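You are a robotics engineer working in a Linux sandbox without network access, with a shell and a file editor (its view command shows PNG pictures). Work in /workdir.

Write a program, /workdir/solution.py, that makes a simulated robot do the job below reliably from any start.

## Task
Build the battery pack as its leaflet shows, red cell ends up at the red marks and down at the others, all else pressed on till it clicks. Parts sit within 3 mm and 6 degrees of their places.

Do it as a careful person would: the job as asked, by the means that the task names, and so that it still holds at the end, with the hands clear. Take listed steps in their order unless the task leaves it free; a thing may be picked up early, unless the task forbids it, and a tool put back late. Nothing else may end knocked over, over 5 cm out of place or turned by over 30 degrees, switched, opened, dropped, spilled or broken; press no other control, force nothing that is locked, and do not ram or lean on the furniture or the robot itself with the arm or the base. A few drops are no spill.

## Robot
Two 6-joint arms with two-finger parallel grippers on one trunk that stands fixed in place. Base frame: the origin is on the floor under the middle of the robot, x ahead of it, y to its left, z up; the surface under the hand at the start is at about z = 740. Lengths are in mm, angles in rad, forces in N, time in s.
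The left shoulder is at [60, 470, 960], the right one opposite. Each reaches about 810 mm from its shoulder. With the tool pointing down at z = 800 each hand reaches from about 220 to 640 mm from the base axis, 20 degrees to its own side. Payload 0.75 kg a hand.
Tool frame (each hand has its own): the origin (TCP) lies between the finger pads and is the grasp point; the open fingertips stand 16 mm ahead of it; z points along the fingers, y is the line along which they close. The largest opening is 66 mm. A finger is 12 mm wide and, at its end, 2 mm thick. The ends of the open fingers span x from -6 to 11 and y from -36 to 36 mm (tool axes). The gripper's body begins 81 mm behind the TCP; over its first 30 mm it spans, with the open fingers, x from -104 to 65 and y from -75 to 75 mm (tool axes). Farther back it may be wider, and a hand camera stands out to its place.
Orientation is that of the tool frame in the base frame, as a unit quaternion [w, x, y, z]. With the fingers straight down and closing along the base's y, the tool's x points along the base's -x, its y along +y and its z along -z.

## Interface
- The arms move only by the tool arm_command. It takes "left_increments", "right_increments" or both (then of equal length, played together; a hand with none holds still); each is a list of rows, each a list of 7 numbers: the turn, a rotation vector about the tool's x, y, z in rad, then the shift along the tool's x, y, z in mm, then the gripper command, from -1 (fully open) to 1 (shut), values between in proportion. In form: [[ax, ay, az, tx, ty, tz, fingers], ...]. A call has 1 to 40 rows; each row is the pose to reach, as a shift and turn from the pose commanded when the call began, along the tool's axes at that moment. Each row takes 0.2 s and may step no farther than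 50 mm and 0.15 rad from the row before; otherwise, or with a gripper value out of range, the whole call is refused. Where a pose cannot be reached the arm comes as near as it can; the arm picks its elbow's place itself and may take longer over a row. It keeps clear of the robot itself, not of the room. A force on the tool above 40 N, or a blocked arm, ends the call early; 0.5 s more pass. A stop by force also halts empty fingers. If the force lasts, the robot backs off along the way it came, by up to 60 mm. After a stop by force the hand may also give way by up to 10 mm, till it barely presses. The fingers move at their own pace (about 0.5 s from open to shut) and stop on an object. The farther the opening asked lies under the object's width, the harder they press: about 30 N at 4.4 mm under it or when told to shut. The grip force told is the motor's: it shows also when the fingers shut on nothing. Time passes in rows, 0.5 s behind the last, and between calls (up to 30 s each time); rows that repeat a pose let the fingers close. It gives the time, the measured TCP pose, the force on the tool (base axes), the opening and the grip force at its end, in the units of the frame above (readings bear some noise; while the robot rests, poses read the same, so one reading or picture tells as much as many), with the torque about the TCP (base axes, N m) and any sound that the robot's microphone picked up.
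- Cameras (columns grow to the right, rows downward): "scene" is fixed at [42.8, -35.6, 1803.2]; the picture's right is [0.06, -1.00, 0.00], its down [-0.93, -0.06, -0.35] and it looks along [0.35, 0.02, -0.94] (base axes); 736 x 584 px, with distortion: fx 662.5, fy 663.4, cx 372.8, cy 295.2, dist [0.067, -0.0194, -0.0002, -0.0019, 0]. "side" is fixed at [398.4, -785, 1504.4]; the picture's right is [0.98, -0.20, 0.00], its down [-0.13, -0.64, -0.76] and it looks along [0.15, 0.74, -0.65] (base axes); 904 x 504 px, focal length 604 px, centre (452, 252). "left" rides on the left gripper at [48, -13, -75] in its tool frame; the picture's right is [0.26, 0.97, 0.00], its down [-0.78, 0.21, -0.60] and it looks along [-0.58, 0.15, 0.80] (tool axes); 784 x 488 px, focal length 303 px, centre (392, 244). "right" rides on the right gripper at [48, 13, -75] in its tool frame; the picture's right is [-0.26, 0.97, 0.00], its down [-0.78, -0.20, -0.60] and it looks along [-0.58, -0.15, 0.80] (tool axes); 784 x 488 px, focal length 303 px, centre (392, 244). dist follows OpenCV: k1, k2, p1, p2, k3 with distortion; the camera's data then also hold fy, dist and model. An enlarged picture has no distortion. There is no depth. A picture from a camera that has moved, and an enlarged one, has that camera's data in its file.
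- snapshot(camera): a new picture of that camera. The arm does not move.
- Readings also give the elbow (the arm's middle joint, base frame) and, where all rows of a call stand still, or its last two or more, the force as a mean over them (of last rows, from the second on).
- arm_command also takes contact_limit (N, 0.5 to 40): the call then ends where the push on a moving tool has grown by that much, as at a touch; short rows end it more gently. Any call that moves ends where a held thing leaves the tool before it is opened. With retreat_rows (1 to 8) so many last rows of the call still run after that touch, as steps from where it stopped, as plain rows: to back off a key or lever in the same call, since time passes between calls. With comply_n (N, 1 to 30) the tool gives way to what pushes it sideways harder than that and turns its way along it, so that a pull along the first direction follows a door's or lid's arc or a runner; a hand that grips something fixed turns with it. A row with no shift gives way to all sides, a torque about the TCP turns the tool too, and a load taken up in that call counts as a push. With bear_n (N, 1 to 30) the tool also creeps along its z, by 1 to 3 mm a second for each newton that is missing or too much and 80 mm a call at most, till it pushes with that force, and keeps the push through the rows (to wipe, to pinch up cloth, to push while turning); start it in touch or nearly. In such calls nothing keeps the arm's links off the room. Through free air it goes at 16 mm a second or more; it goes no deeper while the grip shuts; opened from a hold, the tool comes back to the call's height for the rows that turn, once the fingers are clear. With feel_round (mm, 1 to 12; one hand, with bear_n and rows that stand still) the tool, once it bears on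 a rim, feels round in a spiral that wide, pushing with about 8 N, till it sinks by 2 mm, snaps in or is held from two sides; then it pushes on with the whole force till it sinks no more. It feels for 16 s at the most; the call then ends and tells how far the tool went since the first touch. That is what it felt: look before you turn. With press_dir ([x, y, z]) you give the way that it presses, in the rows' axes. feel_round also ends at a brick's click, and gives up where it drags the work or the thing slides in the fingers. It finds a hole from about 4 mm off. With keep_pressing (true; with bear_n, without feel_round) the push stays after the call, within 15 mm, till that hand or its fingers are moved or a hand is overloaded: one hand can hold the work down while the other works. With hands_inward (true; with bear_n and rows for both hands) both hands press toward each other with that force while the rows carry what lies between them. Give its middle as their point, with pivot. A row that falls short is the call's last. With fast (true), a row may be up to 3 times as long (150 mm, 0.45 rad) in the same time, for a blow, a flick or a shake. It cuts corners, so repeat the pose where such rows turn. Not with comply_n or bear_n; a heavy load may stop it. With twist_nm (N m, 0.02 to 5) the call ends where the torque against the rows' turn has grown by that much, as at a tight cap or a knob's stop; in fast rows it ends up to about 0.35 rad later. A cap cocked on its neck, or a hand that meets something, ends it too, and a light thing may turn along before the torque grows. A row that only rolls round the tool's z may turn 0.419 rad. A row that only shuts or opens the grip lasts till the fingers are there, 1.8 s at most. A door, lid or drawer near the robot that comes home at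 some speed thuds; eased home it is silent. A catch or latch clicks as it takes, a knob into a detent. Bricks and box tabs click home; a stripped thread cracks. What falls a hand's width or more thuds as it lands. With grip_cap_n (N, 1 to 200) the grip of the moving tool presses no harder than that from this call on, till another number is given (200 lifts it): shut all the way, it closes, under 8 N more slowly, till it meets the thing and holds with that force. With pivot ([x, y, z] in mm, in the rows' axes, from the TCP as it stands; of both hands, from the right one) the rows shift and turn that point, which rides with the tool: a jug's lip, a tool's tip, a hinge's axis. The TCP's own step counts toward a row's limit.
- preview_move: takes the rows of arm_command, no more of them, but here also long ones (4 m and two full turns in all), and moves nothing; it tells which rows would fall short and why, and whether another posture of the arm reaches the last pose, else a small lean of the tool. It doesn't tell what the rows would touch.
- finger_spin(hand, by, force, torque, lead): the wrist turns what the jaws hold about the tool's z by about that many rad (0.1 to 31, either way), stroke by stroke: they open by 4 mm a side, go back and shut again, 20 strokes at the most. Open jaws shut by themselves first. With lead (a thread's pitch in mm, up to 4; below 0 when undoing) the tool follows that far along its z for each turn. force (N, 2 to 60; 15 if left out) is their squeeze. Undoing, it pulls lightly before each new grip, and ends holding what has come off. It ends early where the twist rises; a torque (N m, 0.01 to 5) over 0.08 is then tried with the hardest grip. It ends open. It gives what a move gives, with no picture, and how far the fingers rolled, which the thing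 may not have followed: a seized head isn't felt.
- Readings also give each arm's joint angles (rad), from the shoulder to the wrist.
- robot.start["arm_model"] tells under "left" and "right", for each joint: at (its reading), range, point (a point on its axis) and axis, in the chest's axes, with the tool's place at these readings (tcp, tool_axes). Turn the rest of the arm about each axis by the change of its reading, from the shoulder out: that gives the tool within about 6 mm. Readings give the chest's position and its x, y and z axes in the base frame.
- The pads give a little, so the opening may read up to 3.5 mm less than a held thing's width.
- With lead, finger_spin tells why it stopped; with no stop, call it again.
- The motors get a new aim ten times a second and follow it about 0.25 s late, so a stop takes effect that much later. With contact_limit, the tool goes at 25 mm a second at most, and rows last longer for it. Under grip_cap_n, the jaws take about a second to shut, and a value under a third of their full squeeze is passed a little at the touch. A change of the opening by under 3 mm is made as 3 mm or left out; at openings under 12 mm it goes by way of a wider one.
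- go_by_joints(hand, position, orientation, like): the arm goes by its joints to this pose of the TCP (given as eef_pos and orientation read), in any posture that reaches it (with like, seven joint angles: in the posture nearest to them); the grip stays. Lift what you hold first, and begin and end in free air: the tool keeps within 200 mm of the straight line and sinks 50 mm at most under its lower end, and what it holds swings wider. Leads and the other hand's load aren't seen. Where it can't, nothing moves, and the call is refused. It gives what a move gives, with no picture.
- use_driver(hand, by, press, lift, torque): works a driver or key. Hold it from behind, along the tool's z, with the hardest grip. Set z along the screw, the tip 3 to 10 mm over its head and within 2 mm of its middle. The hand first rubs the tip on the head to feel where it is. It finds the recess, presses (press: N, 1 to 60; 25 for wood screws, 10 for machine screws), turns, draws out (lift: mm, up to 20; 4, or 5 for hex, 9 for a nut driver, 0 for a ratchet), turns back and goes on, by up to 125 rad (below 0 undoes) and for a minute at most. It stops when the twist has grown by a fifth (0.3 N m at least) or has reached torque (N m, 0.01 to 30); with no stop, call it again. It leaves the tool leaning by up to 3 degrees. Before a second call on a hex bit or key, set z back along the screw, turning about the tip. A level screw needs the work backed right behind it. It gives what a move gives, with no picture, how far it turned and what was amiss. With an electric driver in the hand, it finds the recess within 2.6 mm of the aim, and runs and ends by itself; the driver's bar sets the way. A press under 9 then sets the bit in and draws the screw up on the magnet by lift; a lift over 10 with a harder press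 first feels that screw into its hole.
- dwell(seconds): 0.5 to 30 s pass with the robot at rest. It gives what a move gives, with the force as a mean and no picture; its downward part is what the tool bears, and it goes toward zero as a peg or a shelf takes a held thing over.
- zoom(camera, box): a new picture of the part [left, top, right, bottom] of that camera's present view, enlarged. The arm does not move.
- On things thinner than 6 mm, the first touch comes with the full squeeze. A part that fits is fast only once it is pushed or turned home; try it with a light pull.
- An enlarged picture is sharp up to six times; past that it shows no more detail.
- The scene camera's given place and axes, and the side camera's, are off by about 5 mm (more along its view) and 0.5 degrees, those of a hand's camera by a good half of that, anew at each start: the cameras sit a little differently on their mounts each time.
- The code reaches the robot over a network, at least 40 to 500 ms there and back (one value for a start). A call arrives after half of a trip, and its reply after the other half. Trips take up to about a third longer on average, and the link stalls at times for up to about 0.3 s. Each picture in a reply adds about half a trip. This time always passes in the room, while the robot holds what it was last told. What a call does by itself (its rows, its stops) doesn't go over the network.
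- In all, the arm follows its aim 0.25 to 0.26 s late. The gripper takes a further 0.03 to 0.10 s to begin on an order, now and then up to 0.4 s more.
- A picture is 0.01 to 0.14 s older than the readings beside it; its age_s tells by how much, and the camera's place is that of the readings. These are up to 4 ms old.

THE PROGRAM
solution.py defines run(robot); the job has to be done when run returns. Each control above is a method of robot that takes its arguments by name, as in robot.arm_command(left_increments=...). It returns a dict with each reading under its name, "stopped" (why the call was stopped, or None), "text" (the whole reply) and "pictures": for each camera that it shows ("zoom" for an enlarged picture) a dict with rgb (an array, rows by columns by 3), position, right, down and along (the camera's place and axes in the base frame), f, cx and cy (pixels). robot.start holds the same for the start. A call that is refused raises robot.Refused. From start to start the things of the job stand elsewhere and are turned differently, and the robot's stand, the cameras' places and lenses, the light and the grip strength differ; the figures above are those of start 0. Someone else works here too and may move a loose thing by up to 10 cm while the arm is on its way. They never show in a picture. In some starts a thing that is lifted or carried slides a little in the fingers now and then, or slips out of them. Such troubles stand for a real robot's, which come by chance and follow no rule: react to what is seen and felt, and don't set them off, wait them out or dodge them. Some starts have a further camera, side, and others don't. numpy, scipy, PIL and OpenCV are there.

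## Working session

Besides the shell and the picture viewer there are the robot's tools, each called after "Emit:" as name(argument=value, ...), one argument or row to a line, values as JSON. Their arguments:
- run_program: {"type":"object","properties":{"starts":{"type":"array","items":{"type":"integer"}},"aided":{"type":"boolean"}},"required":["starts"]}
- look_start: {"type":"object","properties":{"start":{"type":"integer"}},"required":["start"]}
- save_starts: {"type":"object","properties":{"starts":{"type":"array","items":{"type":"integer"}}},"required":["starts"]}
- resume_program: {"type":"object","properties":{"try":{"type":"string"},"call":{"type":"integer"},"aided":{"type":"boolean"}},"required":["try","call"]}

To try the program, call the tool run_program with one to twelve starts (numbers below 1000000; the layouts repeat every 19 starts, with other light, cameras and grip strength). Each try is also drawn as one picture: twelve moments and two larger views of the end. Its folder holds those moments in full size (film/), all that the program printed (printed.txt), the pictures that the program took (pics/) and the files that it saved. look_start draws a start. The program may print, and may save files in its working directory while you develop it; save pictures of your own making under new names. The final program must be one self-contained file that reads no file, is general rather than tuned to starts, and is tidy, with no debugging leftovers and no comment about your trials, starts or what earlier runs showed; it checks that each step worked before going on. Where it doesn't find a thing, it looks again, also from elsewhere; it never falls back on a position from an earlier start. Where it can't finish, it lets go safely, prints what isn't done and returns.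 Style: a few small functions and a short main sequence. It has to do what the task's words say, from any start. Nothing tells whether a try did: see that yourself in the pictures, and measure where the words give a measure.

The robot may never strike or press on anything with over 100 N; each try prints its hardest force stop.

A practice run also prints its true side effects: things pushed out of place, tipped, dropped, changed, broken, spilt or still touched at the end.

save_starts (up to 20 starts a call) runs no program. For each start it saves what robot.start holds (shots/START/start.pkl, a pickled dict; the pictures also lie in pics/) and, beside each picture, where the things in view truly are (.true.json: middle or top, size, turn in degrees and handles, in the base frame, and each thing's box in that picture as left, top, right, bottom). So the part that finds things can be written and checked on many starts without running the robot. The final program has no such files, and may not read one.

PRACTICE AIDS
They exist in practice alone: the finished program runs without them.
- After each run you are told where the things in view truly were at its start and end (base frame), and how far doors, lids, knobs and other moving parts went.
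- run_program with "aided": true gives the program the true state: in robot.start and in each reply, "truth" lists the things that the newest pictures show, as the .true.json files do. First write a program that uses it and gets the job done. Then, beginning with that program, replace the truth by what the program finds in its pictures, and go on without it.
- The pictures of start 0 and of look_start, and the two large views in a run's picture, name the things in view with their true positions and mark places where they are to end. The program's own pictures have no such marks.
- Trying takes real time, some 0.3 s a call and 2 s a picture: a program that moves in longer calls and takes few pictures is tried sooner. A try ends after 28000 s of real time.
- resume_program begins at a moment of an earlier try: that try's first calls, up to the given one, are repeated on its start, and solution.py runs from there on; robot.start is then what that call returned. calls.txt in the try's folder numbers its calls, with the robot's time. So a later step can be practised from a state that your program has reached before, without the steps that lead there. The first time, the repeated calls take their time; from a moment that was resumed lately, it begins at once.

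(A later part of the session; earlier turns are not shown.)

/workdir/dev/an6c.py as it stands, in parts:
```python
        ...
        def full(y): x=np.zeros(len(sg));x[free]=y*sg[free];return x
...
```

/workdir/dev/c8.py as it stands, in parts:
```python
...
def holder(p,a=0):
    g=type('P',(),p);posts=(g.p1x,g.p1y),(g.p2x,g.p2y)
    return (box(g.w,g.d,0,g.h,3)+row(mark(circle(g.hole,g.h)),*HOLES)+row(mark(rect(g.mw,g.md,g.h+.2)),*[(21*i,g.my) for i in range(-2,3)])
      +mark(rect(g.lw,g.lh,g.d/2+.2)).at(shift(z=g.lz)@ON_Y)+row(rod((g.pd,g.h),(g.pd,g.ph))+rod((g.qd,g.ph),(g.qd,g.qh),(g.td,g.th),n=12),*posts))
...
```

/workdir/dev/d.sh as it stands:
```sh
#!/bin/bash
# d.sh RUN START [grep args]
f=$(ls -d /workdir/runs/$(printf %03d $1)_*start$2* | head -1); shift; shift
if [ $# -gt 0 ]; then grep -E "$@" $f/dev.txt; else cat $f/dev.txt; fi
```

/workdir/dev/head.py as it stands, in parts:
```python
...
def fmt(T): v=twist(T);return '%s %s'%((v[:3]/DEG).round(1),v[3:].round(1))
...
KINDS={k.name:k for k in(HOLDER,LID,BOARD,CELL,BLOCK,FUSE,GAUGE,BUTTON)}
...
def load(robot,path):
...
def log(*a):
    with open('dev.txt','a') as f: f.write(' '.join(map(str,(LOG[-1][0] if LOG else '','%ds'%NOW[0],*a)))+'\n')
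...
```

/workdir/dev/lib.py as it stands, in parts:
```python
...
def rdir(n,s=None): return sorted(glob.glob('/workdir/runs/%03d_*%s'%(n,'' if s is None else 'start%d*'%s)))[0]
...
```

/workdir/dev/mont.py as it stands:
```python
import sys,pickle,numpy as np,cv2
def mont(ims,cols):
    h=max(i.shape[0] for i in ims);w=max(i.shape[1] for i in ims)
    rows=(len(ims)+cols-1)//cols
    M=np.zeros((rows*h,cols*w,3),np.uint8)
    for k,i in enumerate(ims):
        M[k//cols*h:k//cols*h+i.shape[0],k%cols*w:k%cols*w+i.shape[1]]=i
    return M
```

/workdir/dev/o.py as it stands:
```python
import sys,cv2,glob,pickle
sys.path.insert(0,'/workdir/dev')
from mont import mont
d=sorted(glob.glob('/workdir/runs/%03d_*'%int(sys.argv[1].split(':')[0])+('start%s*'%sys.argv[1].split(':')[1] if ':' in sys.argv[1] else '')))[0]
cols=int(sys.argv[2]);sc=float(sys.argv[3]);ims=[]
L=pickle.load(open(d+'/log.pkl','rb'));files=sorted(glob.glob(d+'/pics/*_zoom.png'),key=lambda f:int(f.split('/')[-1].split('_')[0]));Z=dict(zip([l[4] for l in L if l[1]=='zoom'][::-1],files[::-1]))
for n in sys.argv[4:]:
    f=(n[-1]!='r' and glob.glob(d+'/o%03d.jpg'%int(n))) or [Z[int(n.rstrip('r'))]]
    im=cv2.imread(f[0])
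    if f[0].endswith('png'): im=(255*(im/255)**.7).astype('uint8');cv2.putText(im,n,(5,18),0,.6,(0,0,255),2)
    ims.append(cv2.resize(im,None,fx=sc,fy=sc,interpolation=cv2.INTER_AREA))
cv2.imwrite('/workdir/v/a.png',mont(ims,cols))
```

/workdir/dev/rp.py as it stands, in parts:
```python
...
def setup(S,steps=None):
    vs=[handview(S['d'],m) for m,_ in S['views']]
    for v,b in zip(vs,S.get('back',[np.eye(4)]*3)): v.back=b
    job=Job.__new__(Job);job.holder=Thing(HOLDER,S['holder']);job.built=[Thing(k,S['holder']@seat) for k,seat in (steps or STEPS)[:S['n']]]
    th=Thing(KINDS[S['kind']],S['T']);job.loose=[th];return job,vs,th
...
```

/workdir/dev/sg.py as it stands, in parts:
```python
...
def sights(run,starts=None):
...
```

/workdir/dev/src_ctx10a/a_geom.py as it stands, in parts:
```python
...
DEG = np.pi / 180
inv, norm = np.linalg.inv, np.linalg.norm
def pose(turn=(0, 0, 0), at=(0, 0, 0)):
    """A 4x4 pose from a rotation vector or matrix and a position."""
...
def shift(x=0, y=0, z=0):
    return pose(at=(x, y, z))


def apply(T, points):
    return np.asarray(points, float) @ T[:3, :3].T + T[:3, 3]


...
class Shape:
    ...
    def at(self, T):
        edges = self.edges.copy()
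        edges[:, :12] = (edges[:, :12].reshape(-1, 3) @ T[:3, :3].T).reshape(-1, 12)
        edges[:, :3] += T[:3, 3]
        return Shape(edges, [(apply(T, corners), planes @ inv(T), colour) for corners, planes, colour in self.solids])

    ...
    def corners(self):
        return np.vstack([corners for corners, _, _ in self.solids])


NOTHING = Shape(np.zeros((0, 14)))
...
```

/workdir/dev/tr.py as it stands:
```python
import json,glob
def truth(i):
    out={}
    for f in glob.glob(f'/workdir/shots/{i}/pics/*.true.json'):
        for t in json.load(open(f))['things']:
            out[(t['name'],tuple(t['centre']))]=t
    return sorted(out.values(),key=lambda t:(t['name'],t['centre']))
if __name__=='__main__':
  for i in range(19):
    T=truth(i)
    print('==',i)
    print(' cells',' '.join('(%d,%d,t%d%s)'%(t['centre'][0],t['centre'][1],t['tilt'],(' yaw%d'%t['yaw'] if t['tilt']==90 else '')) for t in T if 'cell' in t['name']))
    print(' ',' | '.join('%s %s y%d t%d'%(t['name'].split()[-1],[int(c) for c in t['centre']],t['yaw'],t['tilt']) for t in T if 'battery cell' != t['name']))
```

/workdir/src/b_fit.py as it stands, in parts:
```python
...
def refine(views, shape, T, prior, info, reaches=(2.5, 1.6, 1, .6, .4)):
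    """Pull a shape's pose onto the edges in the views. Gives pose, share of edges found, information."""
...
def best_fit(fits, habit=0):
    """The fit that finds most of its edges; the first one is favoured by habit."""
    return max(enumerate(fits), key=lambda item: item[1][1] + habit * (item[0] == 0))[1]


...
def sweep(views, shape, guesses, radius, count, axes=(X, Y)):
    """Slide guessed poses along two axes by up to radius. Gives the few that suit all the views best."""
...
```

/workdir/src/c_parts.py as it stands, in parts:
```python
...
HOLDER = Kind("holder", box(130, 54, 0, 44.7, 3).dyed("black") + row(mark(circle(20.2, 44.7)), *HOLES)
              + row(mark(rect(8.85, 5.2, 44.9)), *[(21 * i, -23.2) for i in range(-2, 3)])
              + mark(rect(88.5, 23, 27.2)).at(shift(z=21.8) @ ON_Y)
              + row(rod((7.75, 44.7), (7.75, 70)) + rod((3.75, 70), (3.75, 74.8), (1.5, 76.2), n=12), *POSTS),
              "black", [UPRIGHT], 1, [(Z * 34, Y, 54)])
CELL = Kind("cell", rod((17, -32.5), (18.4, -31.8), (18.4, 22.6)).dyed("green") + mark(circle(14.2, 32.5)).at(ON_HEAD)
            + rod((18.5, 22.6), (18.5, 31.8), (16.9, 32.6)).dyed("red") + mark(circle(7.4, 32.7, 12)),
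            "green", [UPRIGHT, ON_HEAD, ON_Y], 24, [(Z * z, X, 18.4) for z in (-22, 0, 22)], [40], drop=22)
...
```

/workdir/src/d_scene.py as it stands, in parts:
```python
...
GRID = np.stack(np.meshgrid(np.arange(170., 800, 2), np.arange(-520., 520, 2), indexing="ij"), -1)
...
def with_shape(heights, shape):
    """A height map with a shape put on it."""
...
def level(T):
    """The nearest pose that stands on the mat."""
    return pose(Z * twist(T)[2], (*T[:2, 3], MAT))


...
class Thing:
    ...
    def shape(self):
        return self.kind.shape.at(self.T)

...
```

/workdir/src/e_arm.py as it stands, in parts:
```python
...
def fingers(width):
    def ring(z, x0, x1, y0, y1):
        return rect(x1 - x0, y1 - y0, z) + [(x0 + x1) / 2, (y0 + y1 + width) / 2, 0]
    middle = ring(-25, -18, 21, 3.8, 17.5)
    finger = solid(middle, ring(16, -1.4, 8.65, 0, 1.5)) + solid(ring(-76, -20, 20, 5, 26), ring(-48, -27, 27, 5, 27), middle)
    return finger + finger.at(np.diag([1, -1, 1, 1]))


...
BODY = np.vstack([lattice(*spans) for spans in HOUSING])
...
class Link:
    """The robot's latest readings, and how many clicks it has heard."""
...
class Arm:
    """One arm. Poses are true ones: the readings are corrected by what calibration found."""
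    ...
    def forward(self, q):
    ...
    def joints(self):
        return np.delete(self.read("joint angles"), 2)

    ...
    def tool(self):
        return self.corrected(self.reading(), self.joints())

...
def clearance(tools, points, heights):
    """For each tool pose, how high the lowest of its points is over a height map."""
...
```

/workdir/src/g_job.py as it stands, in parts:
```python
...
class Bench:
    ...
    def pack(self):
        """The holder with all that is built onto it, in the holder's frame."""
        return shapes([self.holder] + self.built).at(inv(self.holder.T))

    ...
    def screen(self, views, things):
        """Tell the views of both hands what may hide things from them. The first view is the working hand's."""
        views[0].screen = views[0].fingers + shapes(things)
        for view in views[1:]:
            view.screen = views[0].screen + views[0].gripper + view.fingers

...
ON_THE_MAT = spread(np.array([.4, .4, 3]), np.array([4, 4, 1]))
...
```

```bash
cd /workdir/dev && cat > w3.py <<'E'
from rp import *
want={33:{80:[751,885,483,897,881,688],89:[203,435,592],60:[402],71:[1323,1313],82:[462,699,1167,1189,587]},32:{76:[471,449,478,261],58:[554,360],66:[221],68:[552]}}
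for run in want:
 for s,ms in want[run].items():
  for S in sights(run,[s]):
    if S['m'] not in ms: continue
    job,vs,th=setup(S);job.screen(vs,job.loose);pack=job.pack();T=job.holder.T
    guesses=[T]+sweep(vs,pack,[level(T)@pose(Z*a*DEG) for a in range(-6,7,2)],15,2)
    found,q,_=best_fit((refine(vs,pack,G,level(G),ON_THE_MAT) for G in guesses),.08)
    al=[refine(vs,pack,found@shift(x),level(found@shift(x)),ON_THE_MAT)[1] for x in(-42,-21,21,42)]
    print(S['s'],S['m'],S['kind'][:4],S['n'],'%.2f'%q,np.round(al,2),fmt(inv(T)@found),flush=True)
E
OMP_NUM_THREADS=1 timeout 550 python w3.py
```

```text
80 483 cell 2 0.38 [0.27 0.26 0.28 0.28] [ 0.   0.2 -0. ] [-0.7  0.7  0.8]
80 688 cell 4 0.42 [0.32 0.28 0.22 0.26] [-0.4  0.3  0.1] [-0.7 -0.3  1.1]
80 751 cell 5 0.57 [0.43 0.34 0.3  0.41] [-0.1  1.  -2.9] [-0.3 -3.2  0.9]
80 881 cell 8 0.41 [0.33 0.33 0.29 0.26] [-0.3  0.5  0.2] [-1.1 -0.9  2.1]
80 885 cell 8 0.48 [0.32 0.33 0.28 0.29] [ 0.1  0.4 -0.5] [-1.2 -0.1  2.5]
80 897 cell 8 0.39 [0.42 0.33 0.26 0.29] [0.1 0.5 0.2] [-0.6 -0.7  2.3]
89 203 cell 1 0.57 [0.36 0.41 0.47 0.38] [-0.2  0.3  1.7] [-0.7 -2.8 -0.4]
89 435 cell 6 0.56 [0.36 0.26 0.25 0.4 ] [-0.2 -0.  -0.2] [ 2.9  1.2 -0.3]
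89 592 cell 9 0.44 [0.41 0.34 0.27 0.3 ] [0.7 0.2 0.6] [-0.3  1.   0.4]
60 402 cell 5 0.58 [0.43 0.35 0.3  0.42] [-0.2  0.5 -1.4] [-0.8 -1.7  0.9]
71 1313 butt 15 0.56 [0.18 0.23 0.3  0.21] [0.2 0.  0.2] [ 0.7 -0.4  1.6]
71 1323 butt 15 0.60 [0.19 0.24 0.31 0.22] [ 0.2 -0.1  0.2] [ 1.  -0.   1.1]
82 462 cell 2 0.46 [0.22 0.27 0.24 0.26] [-0.1  0.8 -0.6] [-2.3 -2.6  0.9]
82 587 cell 4 0.60 [0.4  0.41 0.35 0.33] [0.8 0.8 0.2] [0.2 3.4 0.6]
82 699 cell 5 0.51 [0.45 0.27 0.2  0.34] [-0.6  0.2 -1.2] [-0.5 -3.2 -0.4]
82 1167 gaug 13 0.49 [0.18 0.23 0.25 0.23] [0.2 0.7 1. ] [0.9 0.3 1.7]
82 1189 gaug 13 0.56 [0.32 0.33 0.29 0.24] [-0.   0.1  0.5] [-2.9  0.9  1.5]
76 261 cell 0 0.43 [0.3  0.35 0.39 0.41] [-0.1 -0.1 -0. ] [-0.2  0.1 -1.2]
76 449 cell 3 0.34 [0.2  0.24 0.23 0.2 ] [-0.5 -0.1 -0.3] [ 1.1 -1.1 -0.2]
76 471 cell 3 0.27 [0.16 0.17 0.18 0.21] [-0.1  0.3 -0.2] [ 0.1  0.1 -0.4]
76 478 cell 3 0.41 [0.3  0.23 0.21 0.29] [0.3 0.2 0. ] [-1.3  1.4  0.4]
58 360 cell 1 0.58 [0.35 0.4  0.52 0.37] [-0.3 -0.3  1.2] [ 0.3 -2.9 -0.9]
58 554 cell 5 0.57 [0.37 0.34 0.3  0.42] [-0.1  1.3 -3.7] [-1.  -4.2  1.8]
66 221 cell 1 0.59 [0.33 0.41 0.51 0.38] [-0.2 -0.   1.4] [-0.5 -2.9 -0.2]
68 552 cell 5 0.60 [0.47 0.37 0.35 0.42] [-0.2  0.8 -1. ] [ 1.8 -2.5  0.3]
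```

```bash
cd /workdir/dev && ls ../runs/033_start99/pics | grep -v zoom | head; bash d.sh 33 99 | awk '$1>=505 && $1<=552' | cut -c1-200; python - <<'E'
import pickle,numpy as np
L=pickle.load(open('../runs/033_start99/log.pkl','rb'))
for n,name,k,r,m in L:
    if 518<=n<=548 and 't' in r: print(n,name[:8],k.get('hand',''),r['t'],r['left_eef_pos'],r['left_ft_force'],r['right_eef_pos'],r['right_ft_force'],r.get('heard',''))
E
```

```text
000_left.json
000_left.png
000_right.json
000_right.png
000_scene.json
000_scene.png
000_side.json
000_side.png
008_scene.json
008_scene.png
505 583s   sight q0.73 part [-0.2  0.1  0.8 -0.4 -0.4 -0.2] pack [ 0.  -0.1  0.  -0.3 -0.2 -0. ] [506, 505]
513 591s    lower 8 [ 0.2  0.1 -0.7] [-0.4 -0.5 -1.8] [2.0, -2.0, 3.2]
519 597s   sight q0.77 part [-0.1  0.1 -1.8  0.3  0.9  1.4] pack [-0.   0.1 -0.1 -0.1  0.6  0.7] [520, 519]
519 597s   inspect [-0.1  0.  -1.7] [0.5 0.  0.7]
519 597s BUILT 5 cell
524 605s   locate cell q0.71 [518.5 190.5 784.4] moved [ 0.2 -0.1  1.2  1.1  1.1  1. ] [525]
528 609s    lower 3 [-0.2 -0.4 -0. ] [  0.5  -0.4 -26.8] [0.9, -1.0, 3.7]
535 614s    lower 6 [-0.1  0.1  0.4] [0.7 0.2 1.1] [-1.1, 0.2, 2.4]
539 620s TAKEN cell left final 4.7 w 18.4 16.9 lean53 head16 camup tiltY0 [517. 189. 783.] -> lean53 head-76 camup tiltY0 [521. -68. 788.] tip [-0.  -3.3 18. ]
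540 623s refused go_by_joints it found no way there; nothing moved
547 630s   sight q0.76 part [ 1.4  0.3 -0.1 -0.   1.9  0.5] pack [-0.1  0.3 -2.7 -1.1  5.  -0.2] [549, 548]
549 634s    lower 2 [-0.1  0.1 -0.3] [  0.6  -0.9 -51.7] [-5.9, 5.5, 2.8]
551 634s   sight q0.75 part [-0.3  0.1 -0.6  0.1 -0.  -0.2] pack [ 0.  -0.3  0.1  0.1  0.2 -0.5] [553, 552]
520 go_by_jo right 601.0 [497.6, -67.4, 900.6] [-1.6, 2.3, -3.6] [289.7, -537.0, 996.8] [6.5, -2.1, 1.1] 
521 dwell  602.0 [497.6, -67.5, 901.2] [0.7, 0.0, -2.5] [289.2, -537.2, 996.6] [5.4, -2.4, 1.5] 
522 go_by_jo left 603.9 [467.7, 173.5, 868.7] [6.9, -8.3, -3.2] [288.6, -537.3, 996.4] [5.5, -0.8, -0.2] 
523 dwell  605.0 [467.3, 174.2, 868.8] [7.3, -7.2, -3.0] [288.4, -537.3, 996.4] [5.8, -2.1, 0.0] 
525 arm_comm  606.3 [505.5, 181.1, 884.9] [1.0, 0.2, 3.0] [288.2, -537.3, 996.3] [4.1, -1.7, -0.5] 
526 arm_comm  607.5 [508.1, 181.7, 864.8] [0.4, -2.1, 2.5] [288.1, -537.3, 996.4] [5.0, -0.8, 0.0] 
527 arm_comm  608.5 [506.9, 180.8, 848.3] [1.2, -0.1, 2.7] [288.0, -537.3, 996.4] [5.2, -0.7, 0.1] 
528 arm_comm  609.2 [506.6, 180.8, 838.1] [0.9, -1.0, 3.7] [287.9, -537.3, 996.4] [4.5, -1.6, -0.2] 
530 arm_comm  610.1 [506.6, 180.1, 829.1] [0.6, -0.9, 3.4] [287.8, -537.3, 996.4] [4.4, -1.6, 0.0] 
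531 arm_comm  610.9 [506.5, 180.5, 822.5] [0.0, -0.9, 2.7] [287.8, -537.3, 996.4] [4.0, -0.9, 0.2] 
532 arm_comm  611.6 [506.0, 181.0, 818.1] [-1.0, 0.8, 4.3] [287.7, -537.3, 996.3] [3.5, -0.8, -0.1] 
533 arm_comm  612.5 [507.1, 180.7, 817.2] [-0.5, 0.2, 2.8] [287.6, -537.3, 996.3] [4.3, -1.4, -1.0] 
534 arm_comm  613.2 [507.0, 181.1, 813.8] [0.4, -0.7, 3.1] [287.5, -537.2, 996.3] [3.8, 0.0, 0.0] 
535 arm_comm  614.0 [505.9, 180.2, 810.0] [-1.1, 0.2, 2.4] [287.5, -537.2, 996.3] [2.7, -0.6, -0.2] 
536 arm_comm  615.8 [506.3, 179.0, 810.1] [-0.2, -0.4, 3.7] [287.3, -537.2, 996.3] [3.4, -1.0, -1.0] 
537 arm_comm  616.9 [506.3, 179.0, 810.1] [-0.9, 0.6, 3.9] [287.3, -537.2, 996.3] [2.5, -1.1, -1.1] 
538 arm_comm  618.1 [506.5, 178.6, 810.5] [1.0, -2.8, -3.7] [287.2, -537.2, 996.3] [2.4, -0.5, -0.4] 
539 arm_comm  620.5 [508.2, 175.5, 903.0] [-0.1, -0.5, -6.0] [287.1, -537.2, 996.3] [2.3, -1.0, -0.7] 
540 go_by_jo left 623.7 [495.5, 69.8, 878.1] [10.7, -10.2, -3.5] [286.8, -537.3, 996.5] [2.8, -0.7, 0.2] 
541 go_by_jo left 625.2 [496.7, 2.1, 864.6] [4.7, -3.5, 1.7] [286.8, -537.3, 996.5] [2.3, -0.8, -0.4] 
542 go_by_jo left 626.8 [515.3, -55.9, 886.5] [7.5, -6.5, -0.3] [286.7, -537.3, 996.5] [2.6, -1.3, -0.4] 
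543 dwell  627.9 [515.2, -55.8, 886.0] [3.0, -1.9, 0.1] [286.7, -537.3, 996.6] [1.8, -0.4, -0.4] 
544 go_by_jo right 629.8 [515.2, -55.8, 886.0] [3.2, -2.7, 0.3] [508.1, -191.9, 916.0] [-8.6, -2.3, 2.2] 
545 dwell  630.8 [515.1, -55.8, 885.9] [3.4, -2.1, -0.9] [508.8, -191.7, 915.9] [-8.6, -2.8, 0.8] 
548 arm_comm  633.9 [512.2, -55.7, 873.1] [2.3, -1.4, 3.3] [509.7, -191.6, 916.1] [-6.9, -2.2, 1.4] 
```

```bash
cd /workdir/dev && cat > w4.py <<'E'
from rp import *
d=rdir(33,99);L=pickle.load(open(d+'/log.pkl','rb'));S=pickle.load(open(d+'/state539.pkl','rb'));st=pickle.load(open('/workdir/shots/0/start.pkl','rb'))
link=Link(types.SimpleNamespace(start=st));arm=Arm(link,'left');arm.__dict__.update(S['arms'][0])
grip=S['plan']['grip'];load=CELL.shape.at(inv(grip))
pack=HOLDER.shape.at(S['holder'])+sum((KINDS[k].shape.at(T) for k,T in S['built']),NOTHING)
H=with_shape(np.full(GRID.shape[:2],751,np.float32),pack)
prev=None
for n,name,k,r,m in L:
    if 539<=n<=543:
        if 't' not in r: print('refused',k);continue
        link.reply=r;T=arm.tool();q=arm.joints()
        print(n,name,q.round(2),'want',np.delete(k['like'],2).round(2) if 'like' in k else '',k.get('position'),r['text'][:0])
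        if prev is not None:
            P=arm.forward(np.linspace(prev,q,8)+arm.errors[:6])
            print('  low',[apply(t,load.corners())[:,2].min().round() for t in P],'clear',clearance(P,load.corners(),H).round(),clearance(P,np.vstack([BODY,fingers(17).corners()]),H).round())
        prev=q
E
python w4.py
```

```text
539 arm_command [ 0.85  0.5   1.67 -1.19  0.87 -1.24] want  None 
540 go_by_joints [ 0.79  0.64  1.3  -0.2   0.77  0.42] want [ 0.79  0.6   1.3  -0.2   0.76  0.42] [497.8638104840488, 66.04138184950513, 902.703947030727] Traceback (most recent call last):
  File "/workdir/dev/w4.py", line 15, in <module>
    print('  low',[apply(t,load.corners())[:,2].min().round() for t in P],'clear',clearance(P,load.corners(),H).round(),clearance(P,np.vstack([BODY,fingers(17).corners()]),H).round())
                                                                                                                                                    ~~~~~~~^^^^
TypeError: fingers() missing 1 required positional argument: 'w'
```

```bash
cd /workdir/dev && sed -i 's/fingers(17)/lib.fingers(17)/' w4.py && python w4.py
```

```text
539 arm_command [ 0.85  0.5   1.67 -1.19  0.87 -1.24] want  None 
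540 go_by_joints [ 0.79  0.64  1.3  -0.2   0.77  0.42] want [ 0.79  0.6   1.3  -0.2   0.76  0.42] [497.8638104840488, 66.04138184950513, 902.703947030727] 
  low [np.float64(844.0), np.float64(833.0), np.float64(827.0), np.float64(826.0), np.float64(828.0), np.float64(833.0), np.float64(839.0), np.float64(845.0)] clear [93. 82. 76. 75. 77. 82. 88. 94.] [118. 123. 115. 108. 103. 100. 102. 108.]
refused {'hand': 'left', 'position': [516.6993613146157, -58.95422269275588, 904.9134464838352], 'like': [0.7335894280257756, 0.8914936856905316, 0.0, 0.9307675537603824, 0.794086136029931, 0.6581285321699244, 2.07708377893832], 'orientation': [0.2692979551286436, 0.7092579787489336, -0.5504521644815924, 0.3484740242285473]}
541 go_by_joints [0.76 0.78 1.12 0.29 0.72 1.25] want [0.76 0.77 1.12 0.3  0.72 1.25] [498.38611219252533, -0.8016541511226336, 878.0851330094793] 
  low [np.float64(845.0), np.float64(841.0), np.float64(836.0), np.float64(832.0), np.float64(828.0), np.float64(823.0), np.float64(820.0), np.float64(816.0)] clear [94. 48. 85. 53. 32. 28. 24. 21.] [108. 103.  60.  58.  34.  27.  26.  37.]
542 go_by_joints [0.73 0.92 0.93 0.78 0.67 2.08] want [0.73 0.89 0.93 0.79 0.66 2.08] [516.6993613146157, -58.95422269275588, 904.9134464838352] 
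  low [np.float64(816.0), np.float64(815.0), np.float64(815.0), np.float64(815.0), np.float64(817.0), np.float64(820.0), np.float64(825.0), np.float64(830.0)] clear [21. 19. 19. -5. -3.  3. 29. 11.] [37. 40. 31. 35. 64. 51. 58. 57.]
543 dwell [0.73 0.92 0.93 0.79 0.67 2.08] want  None 
  low [np.float64(830.0), np.float64(830.0), np.float64(830.0), np.float64(830.0), np.float64(830.0), np.float64(830.0), np.float64(830.0), np.float64(830.0)] clear [11. 11. 10. 10. 10. 10. 10. 10.] [57. 57. 57. 57. 57. 57. 57. 56.]
```

```bash
cd /workdir/dev && bash d.sh 33 82 | awk '/BUILT 15/{f=1} f' | cut -c1-190 | head -48
```

```text
1254 1469s BUILT 15 lid
1260 1481s   locate button q0.84 [ 366.2 -232.3  758. ] moved [-0.3 -1.7  0.   2.1  2.3 -0.1] [1271]
1265 1493s    lower 4 [-0.3  0.1 -0.4] [  0.6   0.7 -29.9] [-0.5, 0.7, 2.8]
1273 1499s    lower 7 [-1.1  0.5 -1.2] [0.2 0.2 0.4] [-2.6, -3.2, 3.2]
1277 1506s TAKEN button right final 4.9 w 22.0 20.8 lean45 head-12 camdn tiltY-0 [ 366. -235.  758.] -> lean45 head89 camup tiltY0 [517.  39. 852.] tip [-0.9 -0.   6.4]
1284 1514s   sight q0.73 part [ 0.1  0.5  0.1 -0.1 -0.3  4.1] pack [-0.1 -0.1 -0.5  1.  -0.5 -0.7] [1295, 1294]
1286 1518s    lower 2 [ 0.  -0.3 -0. ] [  0.    0.3 -17.4] [-1.9, -2.5, 2.3]
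1288 1518s   sight q0.66 part [ 2.6 -0.4  0.3  0.5  0.1 -0.1] pack [-0.   0.1 -0.1 -0.3 -0.4 -0.3] [1299, 1298]
1294 1526s    lower 6 [-1.   0.8  0.5] [-0.7  0.2 -6.1] [1.8, -0.3, 3.4]
1296 1526s   sight q0.74 part [-1.8 -0.  -0.  -0.3  0.2 -0.1] pack [ 0.1 -0.   0.   0.1  0.3  0. ] [1307, 1306]
1302 1533s    heard  snap
1303 1534s    press 7 F 18.1 miss [0.5 0.7 0.5] [ 0.3 -0.4 -0.4]
1309 1539s   sight q0.78 part [ 2.   0.1 -0.6  0.   0.7  0.3] pack [-0.1 -0.  -0.1  0.   0.4 -0.1] [1320, 1319]
1309 1539s   inspect [ 0.2 -2.  -0.5] [0.2 0.1 0.4]
1309 1539s BUILT 16 button
1315 1549s   locate button q0.87 [ 342.8 -160.4  757.8] moved [-1.2 -2.3  0.4  1.5  1.3 -0.3] [1326]
1321 1555s    lower 5 [-0.1  0.2 -0.3] [ -0.1  -0.9 -28.3] [0.0, 1.1, 2.8]
1330 1562s    lower 8 [-0.6 -0.1 -0.3] [ 0.5 -0.6  1. ] [0.5, 0.1, 1.7]
1334 1570s TAKEN button right final 5.6 w 22.0 20.8 lean36 head-21 camdn tiltY0 [ 343. -162.  758.] -> lean53 head88 camup tiltY0 [515. -69. 852.] tip [2.  0.  5.4]
1341 1578s   sight q0.70 part [ 3.2  0.6  0.5  0.2 -1.5  4.2] pack [-0.5 -0.  -0.1 -0.  -1.  -0.7] [1352, 1351]
1341 1578s insert SETBACK the button has slid too far in the fingers
1341 1578s fit SETBACK the button has slid too far in the fingers
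1363 1603s    lower 16 [ 0.1  1.1 -1.6] [-2.2 -1.2 -1.8] [-7.5, -7.2, 20.7]
1367 1610s LAID button [ 343.5 -160.5  758.1]
1386 1614s STOCK holder [  0.   -0.  -92.1] [517.  -16.3 751. ] bu[ 345 -159  758]
1389 1625s   locate button q0.87 [ 345.8 -158.1  757.8] moved [-1.  -2.3  0.1  1.1  1.3 -0.3] [1400]
1395 1632s    lower 5 [-0.2  0.5 -0.2] [ -0.2   0.  -27.2] [0.9, 1.6, 2.5]
1402 1637s    lower 6 [-0.2 -0.1 -0.1] [-0.2  1.4 -0.1] [-1.6, -1.4, 2.8]
1406 1645s TAKEN button right final 5.6 w 22.0 20.8 lean36 head-21 camdn tiltY-0 [ 346. -160.  758.] -> lean53 head88 camup tiltY0 [515. -70. 852.] tip [ 0.5 -0.   4.5]
1413 1653s   sight q0.70 part [ 4.1  0.7  0.5  0.1 -0.5  3.9] pack [-0.5 -0.1 -0.1  0.2  0.4 -1. ] [1424, 1423]
1413 1653s insert SETBACK the button has slid too far in the fingers
1413 1653s fit SETBACK the button has slid too far in the fingers
1435 1678s    lower 16 [-0.2  0.8 -0.9] [-1.4 -1.8 -1.6] [-7.5, -5.9, 22.5]
1439 1685s LAID button [ 346.1 -157.7  758.1]
1458 1688s STOCK holder [  0.   -0.  -92.1] [517.3 -16.2 751. ] bu[ 346 -159  758]
1461 1699s   locate button q0.87 [ 347.5 -158.   757.7] moved [-1.2 -2.3  0.3  1.4  1.2 -0.4] [1472]
1467 1706s    lower 5 [-0.3 -0.1 -0.2] [  0.3  -0.2 -27.9] [-1.0, 0.8, 3.6]
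1475 1713s    lower 7 [ 0.1 -0.  -0.4] [-0.4  1.5  0.4] [-1.1, -0.6, 2.6]
1479 1720s TAKEN button right final 5.6 w 22.0 20.8 lean37 head-21 camdn tiltY-0 [ 348. -160.  758.] -> lean53 head88 camup tiltY0 [515. -70. 852.] tip [1.8 0.  3.9]
1486 1728s   sight q0.70 part [ 4.2 -0.2  0.1  0.5 -0.9  4.1] pack [-0.5 -0.1  0.   0.1  0.1 -0.7] [1497, 1496]
1486 1728s insert SETBACK the button has slid too far in the fingers
1486 1728s fit SETBACK the button has slid too far in the fingers
1508 1753s    lower 16 [ 0.1  0.9 -1.4] [-1.  -0.3 -1.4] [-8.8, -10.3, 23.7]
1512 1760s LAID button [ 347.  -158.9  758.1]
1531 1764s STOCK holder [ -0.   -0.  -92.1] [517.4 -16.4 751. ] bu[ 347 -159  758]
1534 1775s   locate button q0.87 [ 348.5 -157.5  757.9] moved [-1.1 -2.3  0.1  1.3  1.3 -0.2] [1545]
1540 1782s    lower 5 [-0.  -0.2 -0.2] [  0.6   0.1 -27.3] [-0.9, 0.1, 2.4]
1549 1789s    lower 8 [-0.3 -0.2 -0.1] [0.1 1.  3.2] [-2.3, -5.6, 3.6]
```

```bash
cd /workdir/dev && for a in "33 99" "33 80" "32 61"; do echo $a; bash d.sh $a | grep -B4 -A1 -E 'TAKEN fuse|take SETBACK the fuse' | cut -c1-190 | head -24; done; cat v7.py; python - <<'E'
import json
for t in json.load(open('/workdir/shots/23/pics/000_scene.true.json')): 
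    if 'fuse' in str(t): print(t)
E
```

```text
33 99
206 239s STOCK holder [  0.   0. -60.] [387.  -87.5 751. ] li[ 544 -290  775] bo[ 465 -219  765] ce[457 206 784] ce[395 111 783] ce[553 233 784] ce[517 189 783] ce[361  44 784] ce[495 138 78
209 258s   locate fuse q0.75 [614.1  24.2 755.5] moved [ 0.4 -1.7  1.3  3.1 -0.2 -0.6] [209]
212 268s    lower 2 [-0.3 -0.5  0.2] [  2.8  -0.9 -28.2] [-7.9, 8.3, 4.1]
217 272s    lower 4 [-0.9 -0.3 -0.1] [ 2.1 -2.9  0. ] [-5.7, 7.4, 4.6]
219 276s take SETBACK the fuse is not in the fingers
219 276s clear_the_back SETBACK the fuse is not in the fingers
33 80
215 283s LAID cell [374.5   5.9 783.6]
218 289s   locate fuse q0.77 [615.4  26.  755.8] moved [ 0.3 -1.3  1.2  0.1 -0.6 -0.4] [218]
222 300s    lower 3 [ 0.4  0.5 -0.1] [  1.2   0.5 -28.9] [1.8, -1.7, 2.6]
230 307s    lower 7 [0.3 0.2 0.3] [ 0.9 -0.9  2.7] [-5.8, 6.7, 4.1]
234 314s TAKEN fuse left relay -2.0 w 25.0 18.5 lean46 head-3 camdn tiltY0 [613.  27. 756.] -> lean45 head59 camdn tiltY-0 [361. 210. 756.] tip [-0.  -1.7  4.4]
251 332s    lower 13 [0.4 0.4 1. ] [-1.4  0.3 -2.6] [-9.3, 7.7, 21.1]
--
994 1242s BUILT 11 board
999 1254s   locate fuse q0.89 [363.7 212.8 757.1] moved [ 1.7 -2.7  1.3  1.6 -0.9  1.1] [1009]
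1003 1259s    lower 3 [-0.1  0.  -0.1] [  0.6  -1.  -27.2] [1.0, 0.2, 3.0]
1012 1267s    lower 8 [ 0.6  0.4 -0.7] [ 1.9 -0.2  1.1] [-3.6, 1.0, 1.2]
1016 1273s TAKEN fuse left final 5.6 w 19.0 17.9 lean30 head-121 camdn tiltY-0 [361. 212. 756.] -> lean60 head-0 camup tiltY0 [508.   5. 833.] tip [-0.  -1.2  5.3]
1022 1281s   sight q0.72 part [-0.9  0.9  0.5 -0.4 -0.4  1.3] pack [-0.1  0.2 -0.1  0.2 -0.2  0.3] [1032, 1031]
32 61
171 252s LAID cell [361.7  54.3 783.6]
174 259s   locate fuse q0.73 [615.6  24.6 755.3] moved [ 0.4 -1.7  1.4  0.8 -1.1 -0.8] [177]
179 273s    lower 4 [0.5 0.6 0.5] [  1.8   2.  -27. ] [-0.4, -2.0, 3.8]
187 281s    lower 7 [0.6 0.6 0.3] [ 0.7 -0.1  1.9] [-7.2, 6.7, 4.1]
188 282s take SETBACK the fuse is not in the fingers
188 282s clear_the_back SETBACK the fuse is not in the fingers
--
836 1199s   sight q0.61 part [-0.4  0.3  0.2  1.   0.3 -0.4] pack [ 0.1  0.   0.3  0.2  0.5 -0.2] [852, 851]
836 1199s   inspect [-0.3 -0.4 -0.2] [ 0.2  0.8 -0.2]
836 1199s BUILT 11 board
842 1212s   locate fuse q0.68 [678.5 -33.5 745.8] moved [ 1.6 -0.9 -0.  -1.8 -0.5  0.7] [858]
842 1212s take SETBACK the fuse is out of reach
842 1212s fit SETBACK the fuse is out of reach
861 1229s STOCK holder [  0.    0.  -88.6] [519.6 -26.7 751. ] li[ 547 -290  783] te[434 -55 765] fu[680 -33 745] ga[429  20 759] bu[329 -12 758] bu[ 340 -312  758]
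864 1244s   locate fuse q0.67 [678.9 -33.6 745.8] moved [ 1.5 -1.1  0.  -1.5 -0.6  0.7] [880]
864 1244s take SETBACK the fuse is out of reach
864 1244s fit SETBACK the fuse is out of reach
882 1258s STOCK holder [ -0.    0.  -88.6] [519.6 -26.7 751. ] li[ 547 -290  783] te[434 -55 765] fu[680 -33 745] ga[429  20 759] bu[330 -11 758] bu[ 340 -312  758]
886 1276s   locate fuse q0.67 [679.  -33.3 745.7] moved [ 1.3 -1.  -0.1 -1.3 -0.3  0.6] [902]
886 1276s take SETBACK the fuse is out of reach
886 1276s fit SETBACK the fuse is out of reach
904 1291s STOCK holder [  0.    0.  -88.6] [519.6 -26.7 751. ] li[ 547 -290  783] te[434 -55 765] fu[680 -33 745] ga[429  20 759] bu[330 -11 758] bu[ 340 -312  758]
908 1307s   locate fuse q0.66 [678.5 -33.2 745.6] moved [ 1.6 -1.   0.2 -1.8 -0.2  0.5] [924]
908 1307s take SETBACK the fuse is out of reach
from p1 import *
job=world(23);th=[t for t in job.loose if t.kind is FUSE][0];room=Room(job.arms,job.survey.fixed);print(fmt(th.T),th.middle(),room.ceiling)
c=apply(th.T,Z*6.5);ax=th.T[:3,0]*np.sign(th.T[1,0]);h0=np.arctan2(ax[1],ax[0])-np.pi/2;print(c,h0/DEG)
for roll in(0,np.pi):
  for lean in(30,37,41,45,49):
    line='roll%d lean%d'%(roll,lean)
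    for yaw in(0,-5,-10,-15,-20,-30):
        T=hand_pose(c,h0+yaw*DEG,lean*DEG,roll)@pose(at=0*Z-TIP);T=T[None]
        line+=' | %4.1f %3.0f %3.0f'%(job.arms[0].ease(T)[0],clearance(T,finger_points(21),room.narrow)[0],clearance(T,BODY,room.fair)[0])
    print(line)Traceback (most recent call last):
  File "<stdin>", line 2, in <module>
FileNotFoundError: [Errno 2] No such file or directory: '/workdir/shots/23/pics/000_scene.true.json'
```

```bash
cd /workdir && ls shots; python dev/o.py 33:99 2 .8 209 213r; cd dev; cat p1.py; python v7.py; awk '$1>=209 && $1<=219' ../runs/033_start99/sink.txt; awk '$1>=218 && $1<=232' ../runs/033_start80/sink.txt
```

```text
0
1
10
11
12
13
14
15
16
17
18
2
3
4
5
6
7
8
9
from sv import *
from tr import truth
import types
def fake_arms():
    st=pickle.load(open('/workdir/shots/0/start.pkl','rb'));r=types.SimpleNamespace(start=st)
    link=Link(r);return [Arm(link,h) for h in('left','right')]
def world(s):
    things=[Thing(KINDS[n],T) for n,T in pickle.load(open('/workdir/dev/things%d.pkl'%s,'rb'))]
    b=[t for t in truth(s%19) if 'board' in t['name']][0]['centre']
    H=pose(Z*-np.pi/2,(512,b[1]+190,751));C=H@inv(level(things[0].T))
    for t in things: t.T=C@t.T
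    job=Job.__new__(Job);job.arms=fake_arms();job.holder=Thing(HOLDER,H);job.loose=things[1:];job.built=[];job.survey=Survey(stitch(tiles(s)),C)
    return job
def desc(T): return 'lean%.0f head%.0f cam%s tiltY%.0f'%(np.degrees(np.arccos(-T[2,2])),np.degrees(np.arctan2(T[1,2],T[0,2])),'up' if T[2,0]>.2 else 'dn' if T[2,0]<-.2 else 'side',np.degrees(np.arcsin(T[2,1])))
if __name__=='__main__':
  for s in map(int,sys.argv[2:]):
    job=world(s);line='%d:'%(s%19);t0=time.time()
    for kind,seat in STEPS:
      for k in range(4):
        p=job.rescue()
        if not p: break
        line+=' [%s %s%.1f]'%(p.thing.kind.name[:2],p.arm.hand[0].upper(),p.score);p.thing.T=p.end
      line+=' '+(kind.name[:2] if kind is not CELL else '')
      for k in range(3):
        goal=job.holder.T@seat
        p=job.plan([t for t in job.loose if t.kind is kind and (kind is not CELL or t.T[2,2]*seat[2,2]>-.5)],goal);t=p.thing
        if sys.argv[1]=='v' and kind is not CELL: print(kind.name,p.arm.hand,'%.1f'%p.score,t.middle().round(),'w',p.width,'gap %.0f'%p.gap,desc(p.start@p.grip),'->',desc(p.end@p.grip),apply(p.grip,TIP).round(1),p.end[:3,3].round())
        line+='%s%.1f'%(p.arm.hand[0].upper(),p.score)
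        if p.final or p.score==NEVER: break
        t.T=p.end
      job.loose.remove(t);job.built.append(Thing(kind,goal))
    print(line,'(%.0fs)'%(time.time()-t0))
[69.9 67.2 68.1] [610.8  24.6 756. ] [613.27  24.54 756.  ] 795.0
[617.28  24.39 756.04] -2.147761259756061
roll0 lean30 | -1.0   3  49 | -1.0   3  49 | -1.0   3  49 | -1.0   3  49 | -1.0   3  36 | -1.0   3  29
roll0 lean37 | -1.1   2  37 | -1.1   2  37 | -0.8   2  37 | -0.5   2  37 | -0.3   2  26 | -0.2   2  17
roll0 lean41 | -1.2   2  30 | -0.7   2  30 | -0.4   2  30 | -0.2   2  27 | -0.1   2  20 |  0.0   2  10
roll0 lean45 | -0.8   1  22 | -0.4   1  22 | -0.2   1  19 | -0.1   1  19 |  0.0   1  13 |  0.2   1   2
roll0 lean49 | -0.6   1  15 | -0.3   1  15 | -0.1   1  10 |  0.0   1  10 |  0.1   1  10 |  0.1   1  -5
roll3 lean30 | -1.1   3  44 | -1.1   3  44 | -1.1   3  44 | -1.1   3  33 | -1.1   3  33 | -0.7   3  24
roll3 lean37 | -1.2   2  24 | -1.0   2  24 | -0.5   2  24 | -0.3   2  15 | -0.2   2  15 | -0.1   2   4
roll3 lean41 | -1.0   2  13 | -0.5   2  13 | -0.3   2  13 | -0.1   2   5 | -0.0   2   5 |  0.1   2  -7
roll3 lean45 | -0.7   2   1 | -0.4   2   1 | -0.2   2   1 | -0.0   2  -5 |  0.1   2  -5 |  0.2   2 -19
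roll3 lean49 | -0.5   1 -10 | -0.3   1 -10 | -0.1   1 -10 |  0.0   1 -16 |  0.1   1 -16 |  0.0   1 -30
211 [-0.8 -1.2 -0.1] [  1.3  -4.7 -70.1] drop 20.0 R F [1.8, -2.5, 2.6] 
212 [0.4 0.3 0.4] [  0.9   1.6 -50.5] drop 16.8 R F [-7.9, 8.3, 4.1] 
214 [-0.2 -0.4 -0.2] [  1.8  -0.7 -27.3] drop 9.1 R F [1.3, -2.1, 2.5] 
215 [ 0.8  1.  -0.2] [ -2.2   2.6 -23. ] drop 7.7 R F [-1.8, 2.0, 1.7] 
216 [ 0.2 -0.   0.8] [  1.8   3.2 -15. ] drop 5.0  F [-7.0, 6.8, 4.6] 
217 [-0.5 -0.4  0. ] [ 2.1 -1.6 -4. ] drop 0.0  F [-5.7, 7.4, 4.6] 
220 [-0.5 -1.  -0.4] [ -0.5  -3.9 -72. ] drop 20.0 R F [1.5, -1.3, 3.8] 
221 [-0.1 -0.1  0.2] [  1.9   1.2 -51.8] drop 17.3 R F [0.1, -0.4, 2.4] 
222 [0.2 0.1 0.5] [  2.7   2.  -32.3] drop 4.3 R F [1.8, -1.7, 2.6] 
224 [ 0.3  0.7 -0.5] [  0.3   0.8 -28. ] drop 9.3 R F [-0.5, 0.0, 3.1] 
225 [0.3 0.4 0.2] [ -0.1  -0.2 -18.9] drop 6.3 R F [-4.9, 4.6, 4.7] 
226 [ 0.  -0.2  0.2] [ 1.9 -1.4 -8.4] drop 2.8  F [-7.6, 7.5, 5.5] 
227 [ 0.1 -0.   0.2] [ 1.3 -1.3 -4.9] drop 2.0  F [-6.7, 5.6, 4.1] 
228 [0.7 1.  0.3] [-1.1  0.5 -6. ] drop 2.0  F [0.1, 0.8, 3.9] 
229 [0.8 0.9 0.2] [-0.9  0.5 -4.7] drop 2.0  F [-3.0, 2.2, 3.3] 
230 [0.5 0.6 0.4] [-0.   0.2 -1.8] drop 2.0  F [-5.8, 6.7, 4.1] 
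```

View /workdir/v/a.png

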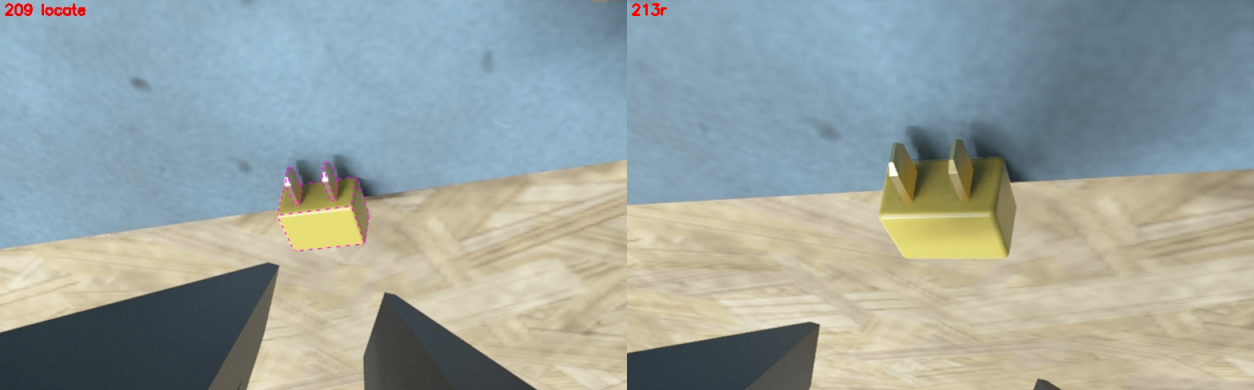

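```bash
cd /workdir/dev && python - <<'E'
import pickle,glob,numpy as np
st=pickle.load(open('/workdir/shots/0/start.pkl','rb'))
m=st['arm_model']['left'];print(type(m),m.keys() if hasattr(m,'keys') else '')
for j in (m['joints'] if 'joints' in m else m): print(j)
best=[]
for f in glob.glob('/workdir/runs/0[0-3]*/log.pkl'):
    try:L=pickle.load(open(f,'rb'))
    except Exception: continue
    for l in L:
        r=l[3]
        if isinstance(r,dict) and 'left_joint angles' in r:
            for h in('left','right'):
                q=r[h+'_joint angles'][1]
                if q>1.15: best.append((q,f.split('/')[3],l[0],h,'out of reach' in r['text']))
best.sort(reverse=True);print(len(best),best[:12]);print([b for b in best if b[4]][:5])
E
cat v6.py
```

```text
<class 'dict'> dict_keys(['at', 'range', 'point', 'axis', 'slides', 'tcp', 'tool_axes'])
at
range
point
axis
slides
tcp
tool_axes
from p1 import *
def desc(T): return 'lean%.0f head%.0f cam%s tiltY%.0f'%(np.degrees(np.arccos(-T[2,2])),np.degrees(np.arctan2(T[1,2],T[0,2])),'up' if T[2,0]>.2 else 'dn' if T[2,0]<-.2 else 'side',np.degrees(np.arcsin(T[2,1])))
for s in map(int,sys.argv[1:]):
    job=world(s);job.failed=[]
    for th in job.loose:
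        if th.middle()[0]<570 or th.kind in(LID,BOARD) or th.kind is CELL and abs(th.T[2,2])>.9: continue
        line='%d %s %s:'%(s%19,th.kind.name[:5],th.middle().round())
        for name,room in(('bare',Room(job.arms,job.survey.fixed)),('all',job.room(th))):
            for nm,k in(('sq',th.kind),('ask',th.kind.askew(th.T))):
                o=room.rate(k,th.T);sc=o.scores
                a,i,g=np.unravel_index(sc.argmax(),sc.shape)
                if sc.max()>NEVER: line+=' | %s %s %.1f w%.0f %s'%(name,nm,sc.max(),k.widths[g],desc(o.poses[i]@k.grips[g]))
                if sc.max()>2.2: break
        if 'ask' in line: print(line,flush=True)Traceback (most recent call last):
  File "<stdin>", line 10, in <module>
KeyError: 3
```

```bash
cd /workdir/dev && python - <<'E'
import pickle,glob,numpy as np
st=pickle.load(open('/workdir/shots/0/start.pkl','rb'))
m=st['arm_model']['left'];print(m['range'])
best=[]
for f in glob.glob('/workdir/runs/0[23]*/log.pkl'):
    try:L=pickle.load(open(f,'rb'))
    except Exception: continue
    for l in L:
        if not isinstance(l,tuple) or len(l)<4: continue
        r=l[3]
        if isinstance(r,dict) and 'left_joint angles' in r:
            for h in('left','right'):
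                q=r[h+'_joint angles'][1]
                if q>1.12: best.append((q,f.split('/')[3],l[0],h,'out of reach' in r['text']))
best.sort(reverse=True);print(len(best),best[:12]);print([b for b in best if b[4]][:5])
E
OMP_NUM_THREADS=1 python v6.py $(seq 19 37)
```

```text
[[-3.05433, 3.05433], [-1.81514, 1.22173], [0.0, 0.0], [0.03491, 3.10669], [-3.05433, 3.05433], [-1.8326, 2.19911], [-3.05433, 3.05433]]
24 [(1.206, '030_start41', 799, 'right', False), (1.166, '030_start41', 798, 'right', False), (1.159, '033_start67', 286, 'left', False), (1.159, '033_start67', 285, 'left', False), (1.148, '033_start67', 284, 'left', False), (1.148, '033_start67', 283, 'left', False), (1.147, '033_start67', 282, 'left', False), (1.147, '033_start67', 281, 'left', False), (1.143, '033_start67', 280, 'left', False), (1.138, '033_start67', 279, 'left', False), (1.133, '031_start65', 859, 'right', False), (1.133, '031_start65', 858, 'right', False)]
[]
0 cell [648. 113. 749.]: | bare ask 1.7 w18 lean34 head-19 camup tiltY15 | all ask 0.3 w22 lean34 head-19 camdn tiltY-4
0 fuse [607.  -8. 756.]: | bare sq 1.5 w21 lean45 head26 camdn tiltY-0 | bare ask 1.5 w21 lean45 head26 camdn tiltY-0
0 gauge [625. 200. 748.]: | bare ask 0.8 w32 lean28 head-73 camdn tiltY-14 | all ask -1.3 w32 lean24 head-85 camup tiltY16
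2 fuse [591. 249. 756.]: | bare sq 3.1 w19 lean8 head12 camside tiltY-0 | all ask 1.0 w23 lean8 head12 camside tiltY2
3 gauge [634. 140. 752.]: | bare sq 1.3 w16 lean22 head-61 camup tiltY0 | bare ask 1.4 w18 lean30 head-61 camdn tiltY-5 | all ask -0.8 w20 lean22 head-61 camup tiltY8
4 fuse [613.  25. 756.]: | bare ask -0.3 w23 lean47 head-30 camdn tiltY-7
6 cell [673. 142. 749.]: | bare sq 1.9 w18 lean38 head-2 camdn tiltY-0 | bare ask 2.0 w18 lean28 head-33 camup tiltY15 | all sq 1.5 w18 lean38 head-2 camdn tiltY-0 | all ask 1.5 w18 lean38 head-2 camdn tiltY-0
6 cell [657. 220. 749.]: | bare sq 2.8 w18 lean23 head-3 camup tiltY-0 | all sq 1.6 w18 lean15 head-3 camup tiltY-0 | all ask 1.9 w18 lean27 head-36 camdn tiltY-15
6 fuse [617.  40. 756.]: | bare ask 0.8 w21 lean38 head-24 camdn tiltY-1
7 fuse [597. 226. 756.]: | bare sq 3.0 w19 lean22 head-37 camdn tiltY0 | all sq 1.2 w19 lean7 head-35 camside tiltY0 | all ask 1.3 w21 lean12 head-89 camside tiltY-11
9 cell [657. 227. 749.]: | bare sq 2.8 w18 lean22 head4 camup tiltY0 | all sq 1.7 w18 lean15 head3 camup tiltY0 | all ask 2.1 w18 lean27 head-29 camdn tiltY-15
9 gauge [580.  52. 759.]: | bare sq 2.7 w28 lean30 head-59 camup tiltY-1 | all sq 1.4 w28 lean30 head-59 camdn tiltY1 | all ask 1.4 w28 lean30 head-59 camdn tiltY1
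10 butto [613. -91. 758.]: | bare sq 2.0 w22 lean45 head73 camdn tiltY-0 | bare ask 2.0 w22 lean45 head73 camdn tiltY-0 | all sq 2.0 w22 lean45 head73 camdn tiltY-0 | all ask 2.0 w22 lean45 head73 camdn tiltY-0
11 gauge [610. -12. 759.]: | bare sq 1.8 w24 lean44 head39 camdn tiltY-0 | bare ask 1.8 w24 lean44 head39 camdn tiltY-0
13 termi [599.  44. 765.]: | bare sq 2.2 w30 lean45 head-71 camdn tiltY1 | all ask 0.7 w32 lean31 head-50 camdn tiltY5
14 termi [598. 262. 765.]: | bare sq 3.6 w30 lean15 head-6 camdn tiltY1 | all sq -0.0 w26 lean52 head-99 camup tiltY-0 | all ask 2.4 w32 lean13 head-56 camside tiltY-10
14 fuse [610.  17. 756.]: | bare sq 1.1 w19 lean45 head-31 camdn tiltY0 | bare ask 1.1 w19 lean45 head-31 camdn tiltY0
15 gauge [591.  85. 765.]: | bare sq 2.6 w24 lean36 head9 camup tiltY-1 | all ask 0.5 w26 lean22 head-17 camup tiltY5
18 gauge [606. 172. 759.]: | bare sq 3.2 w28 lean23 head-16 camdn tiltY1 | all sq 0.7 w28 lean23 head-16 camup tiltY-1 | all ask 1.4 w30 lean16 head-16 camup tiltY2
```

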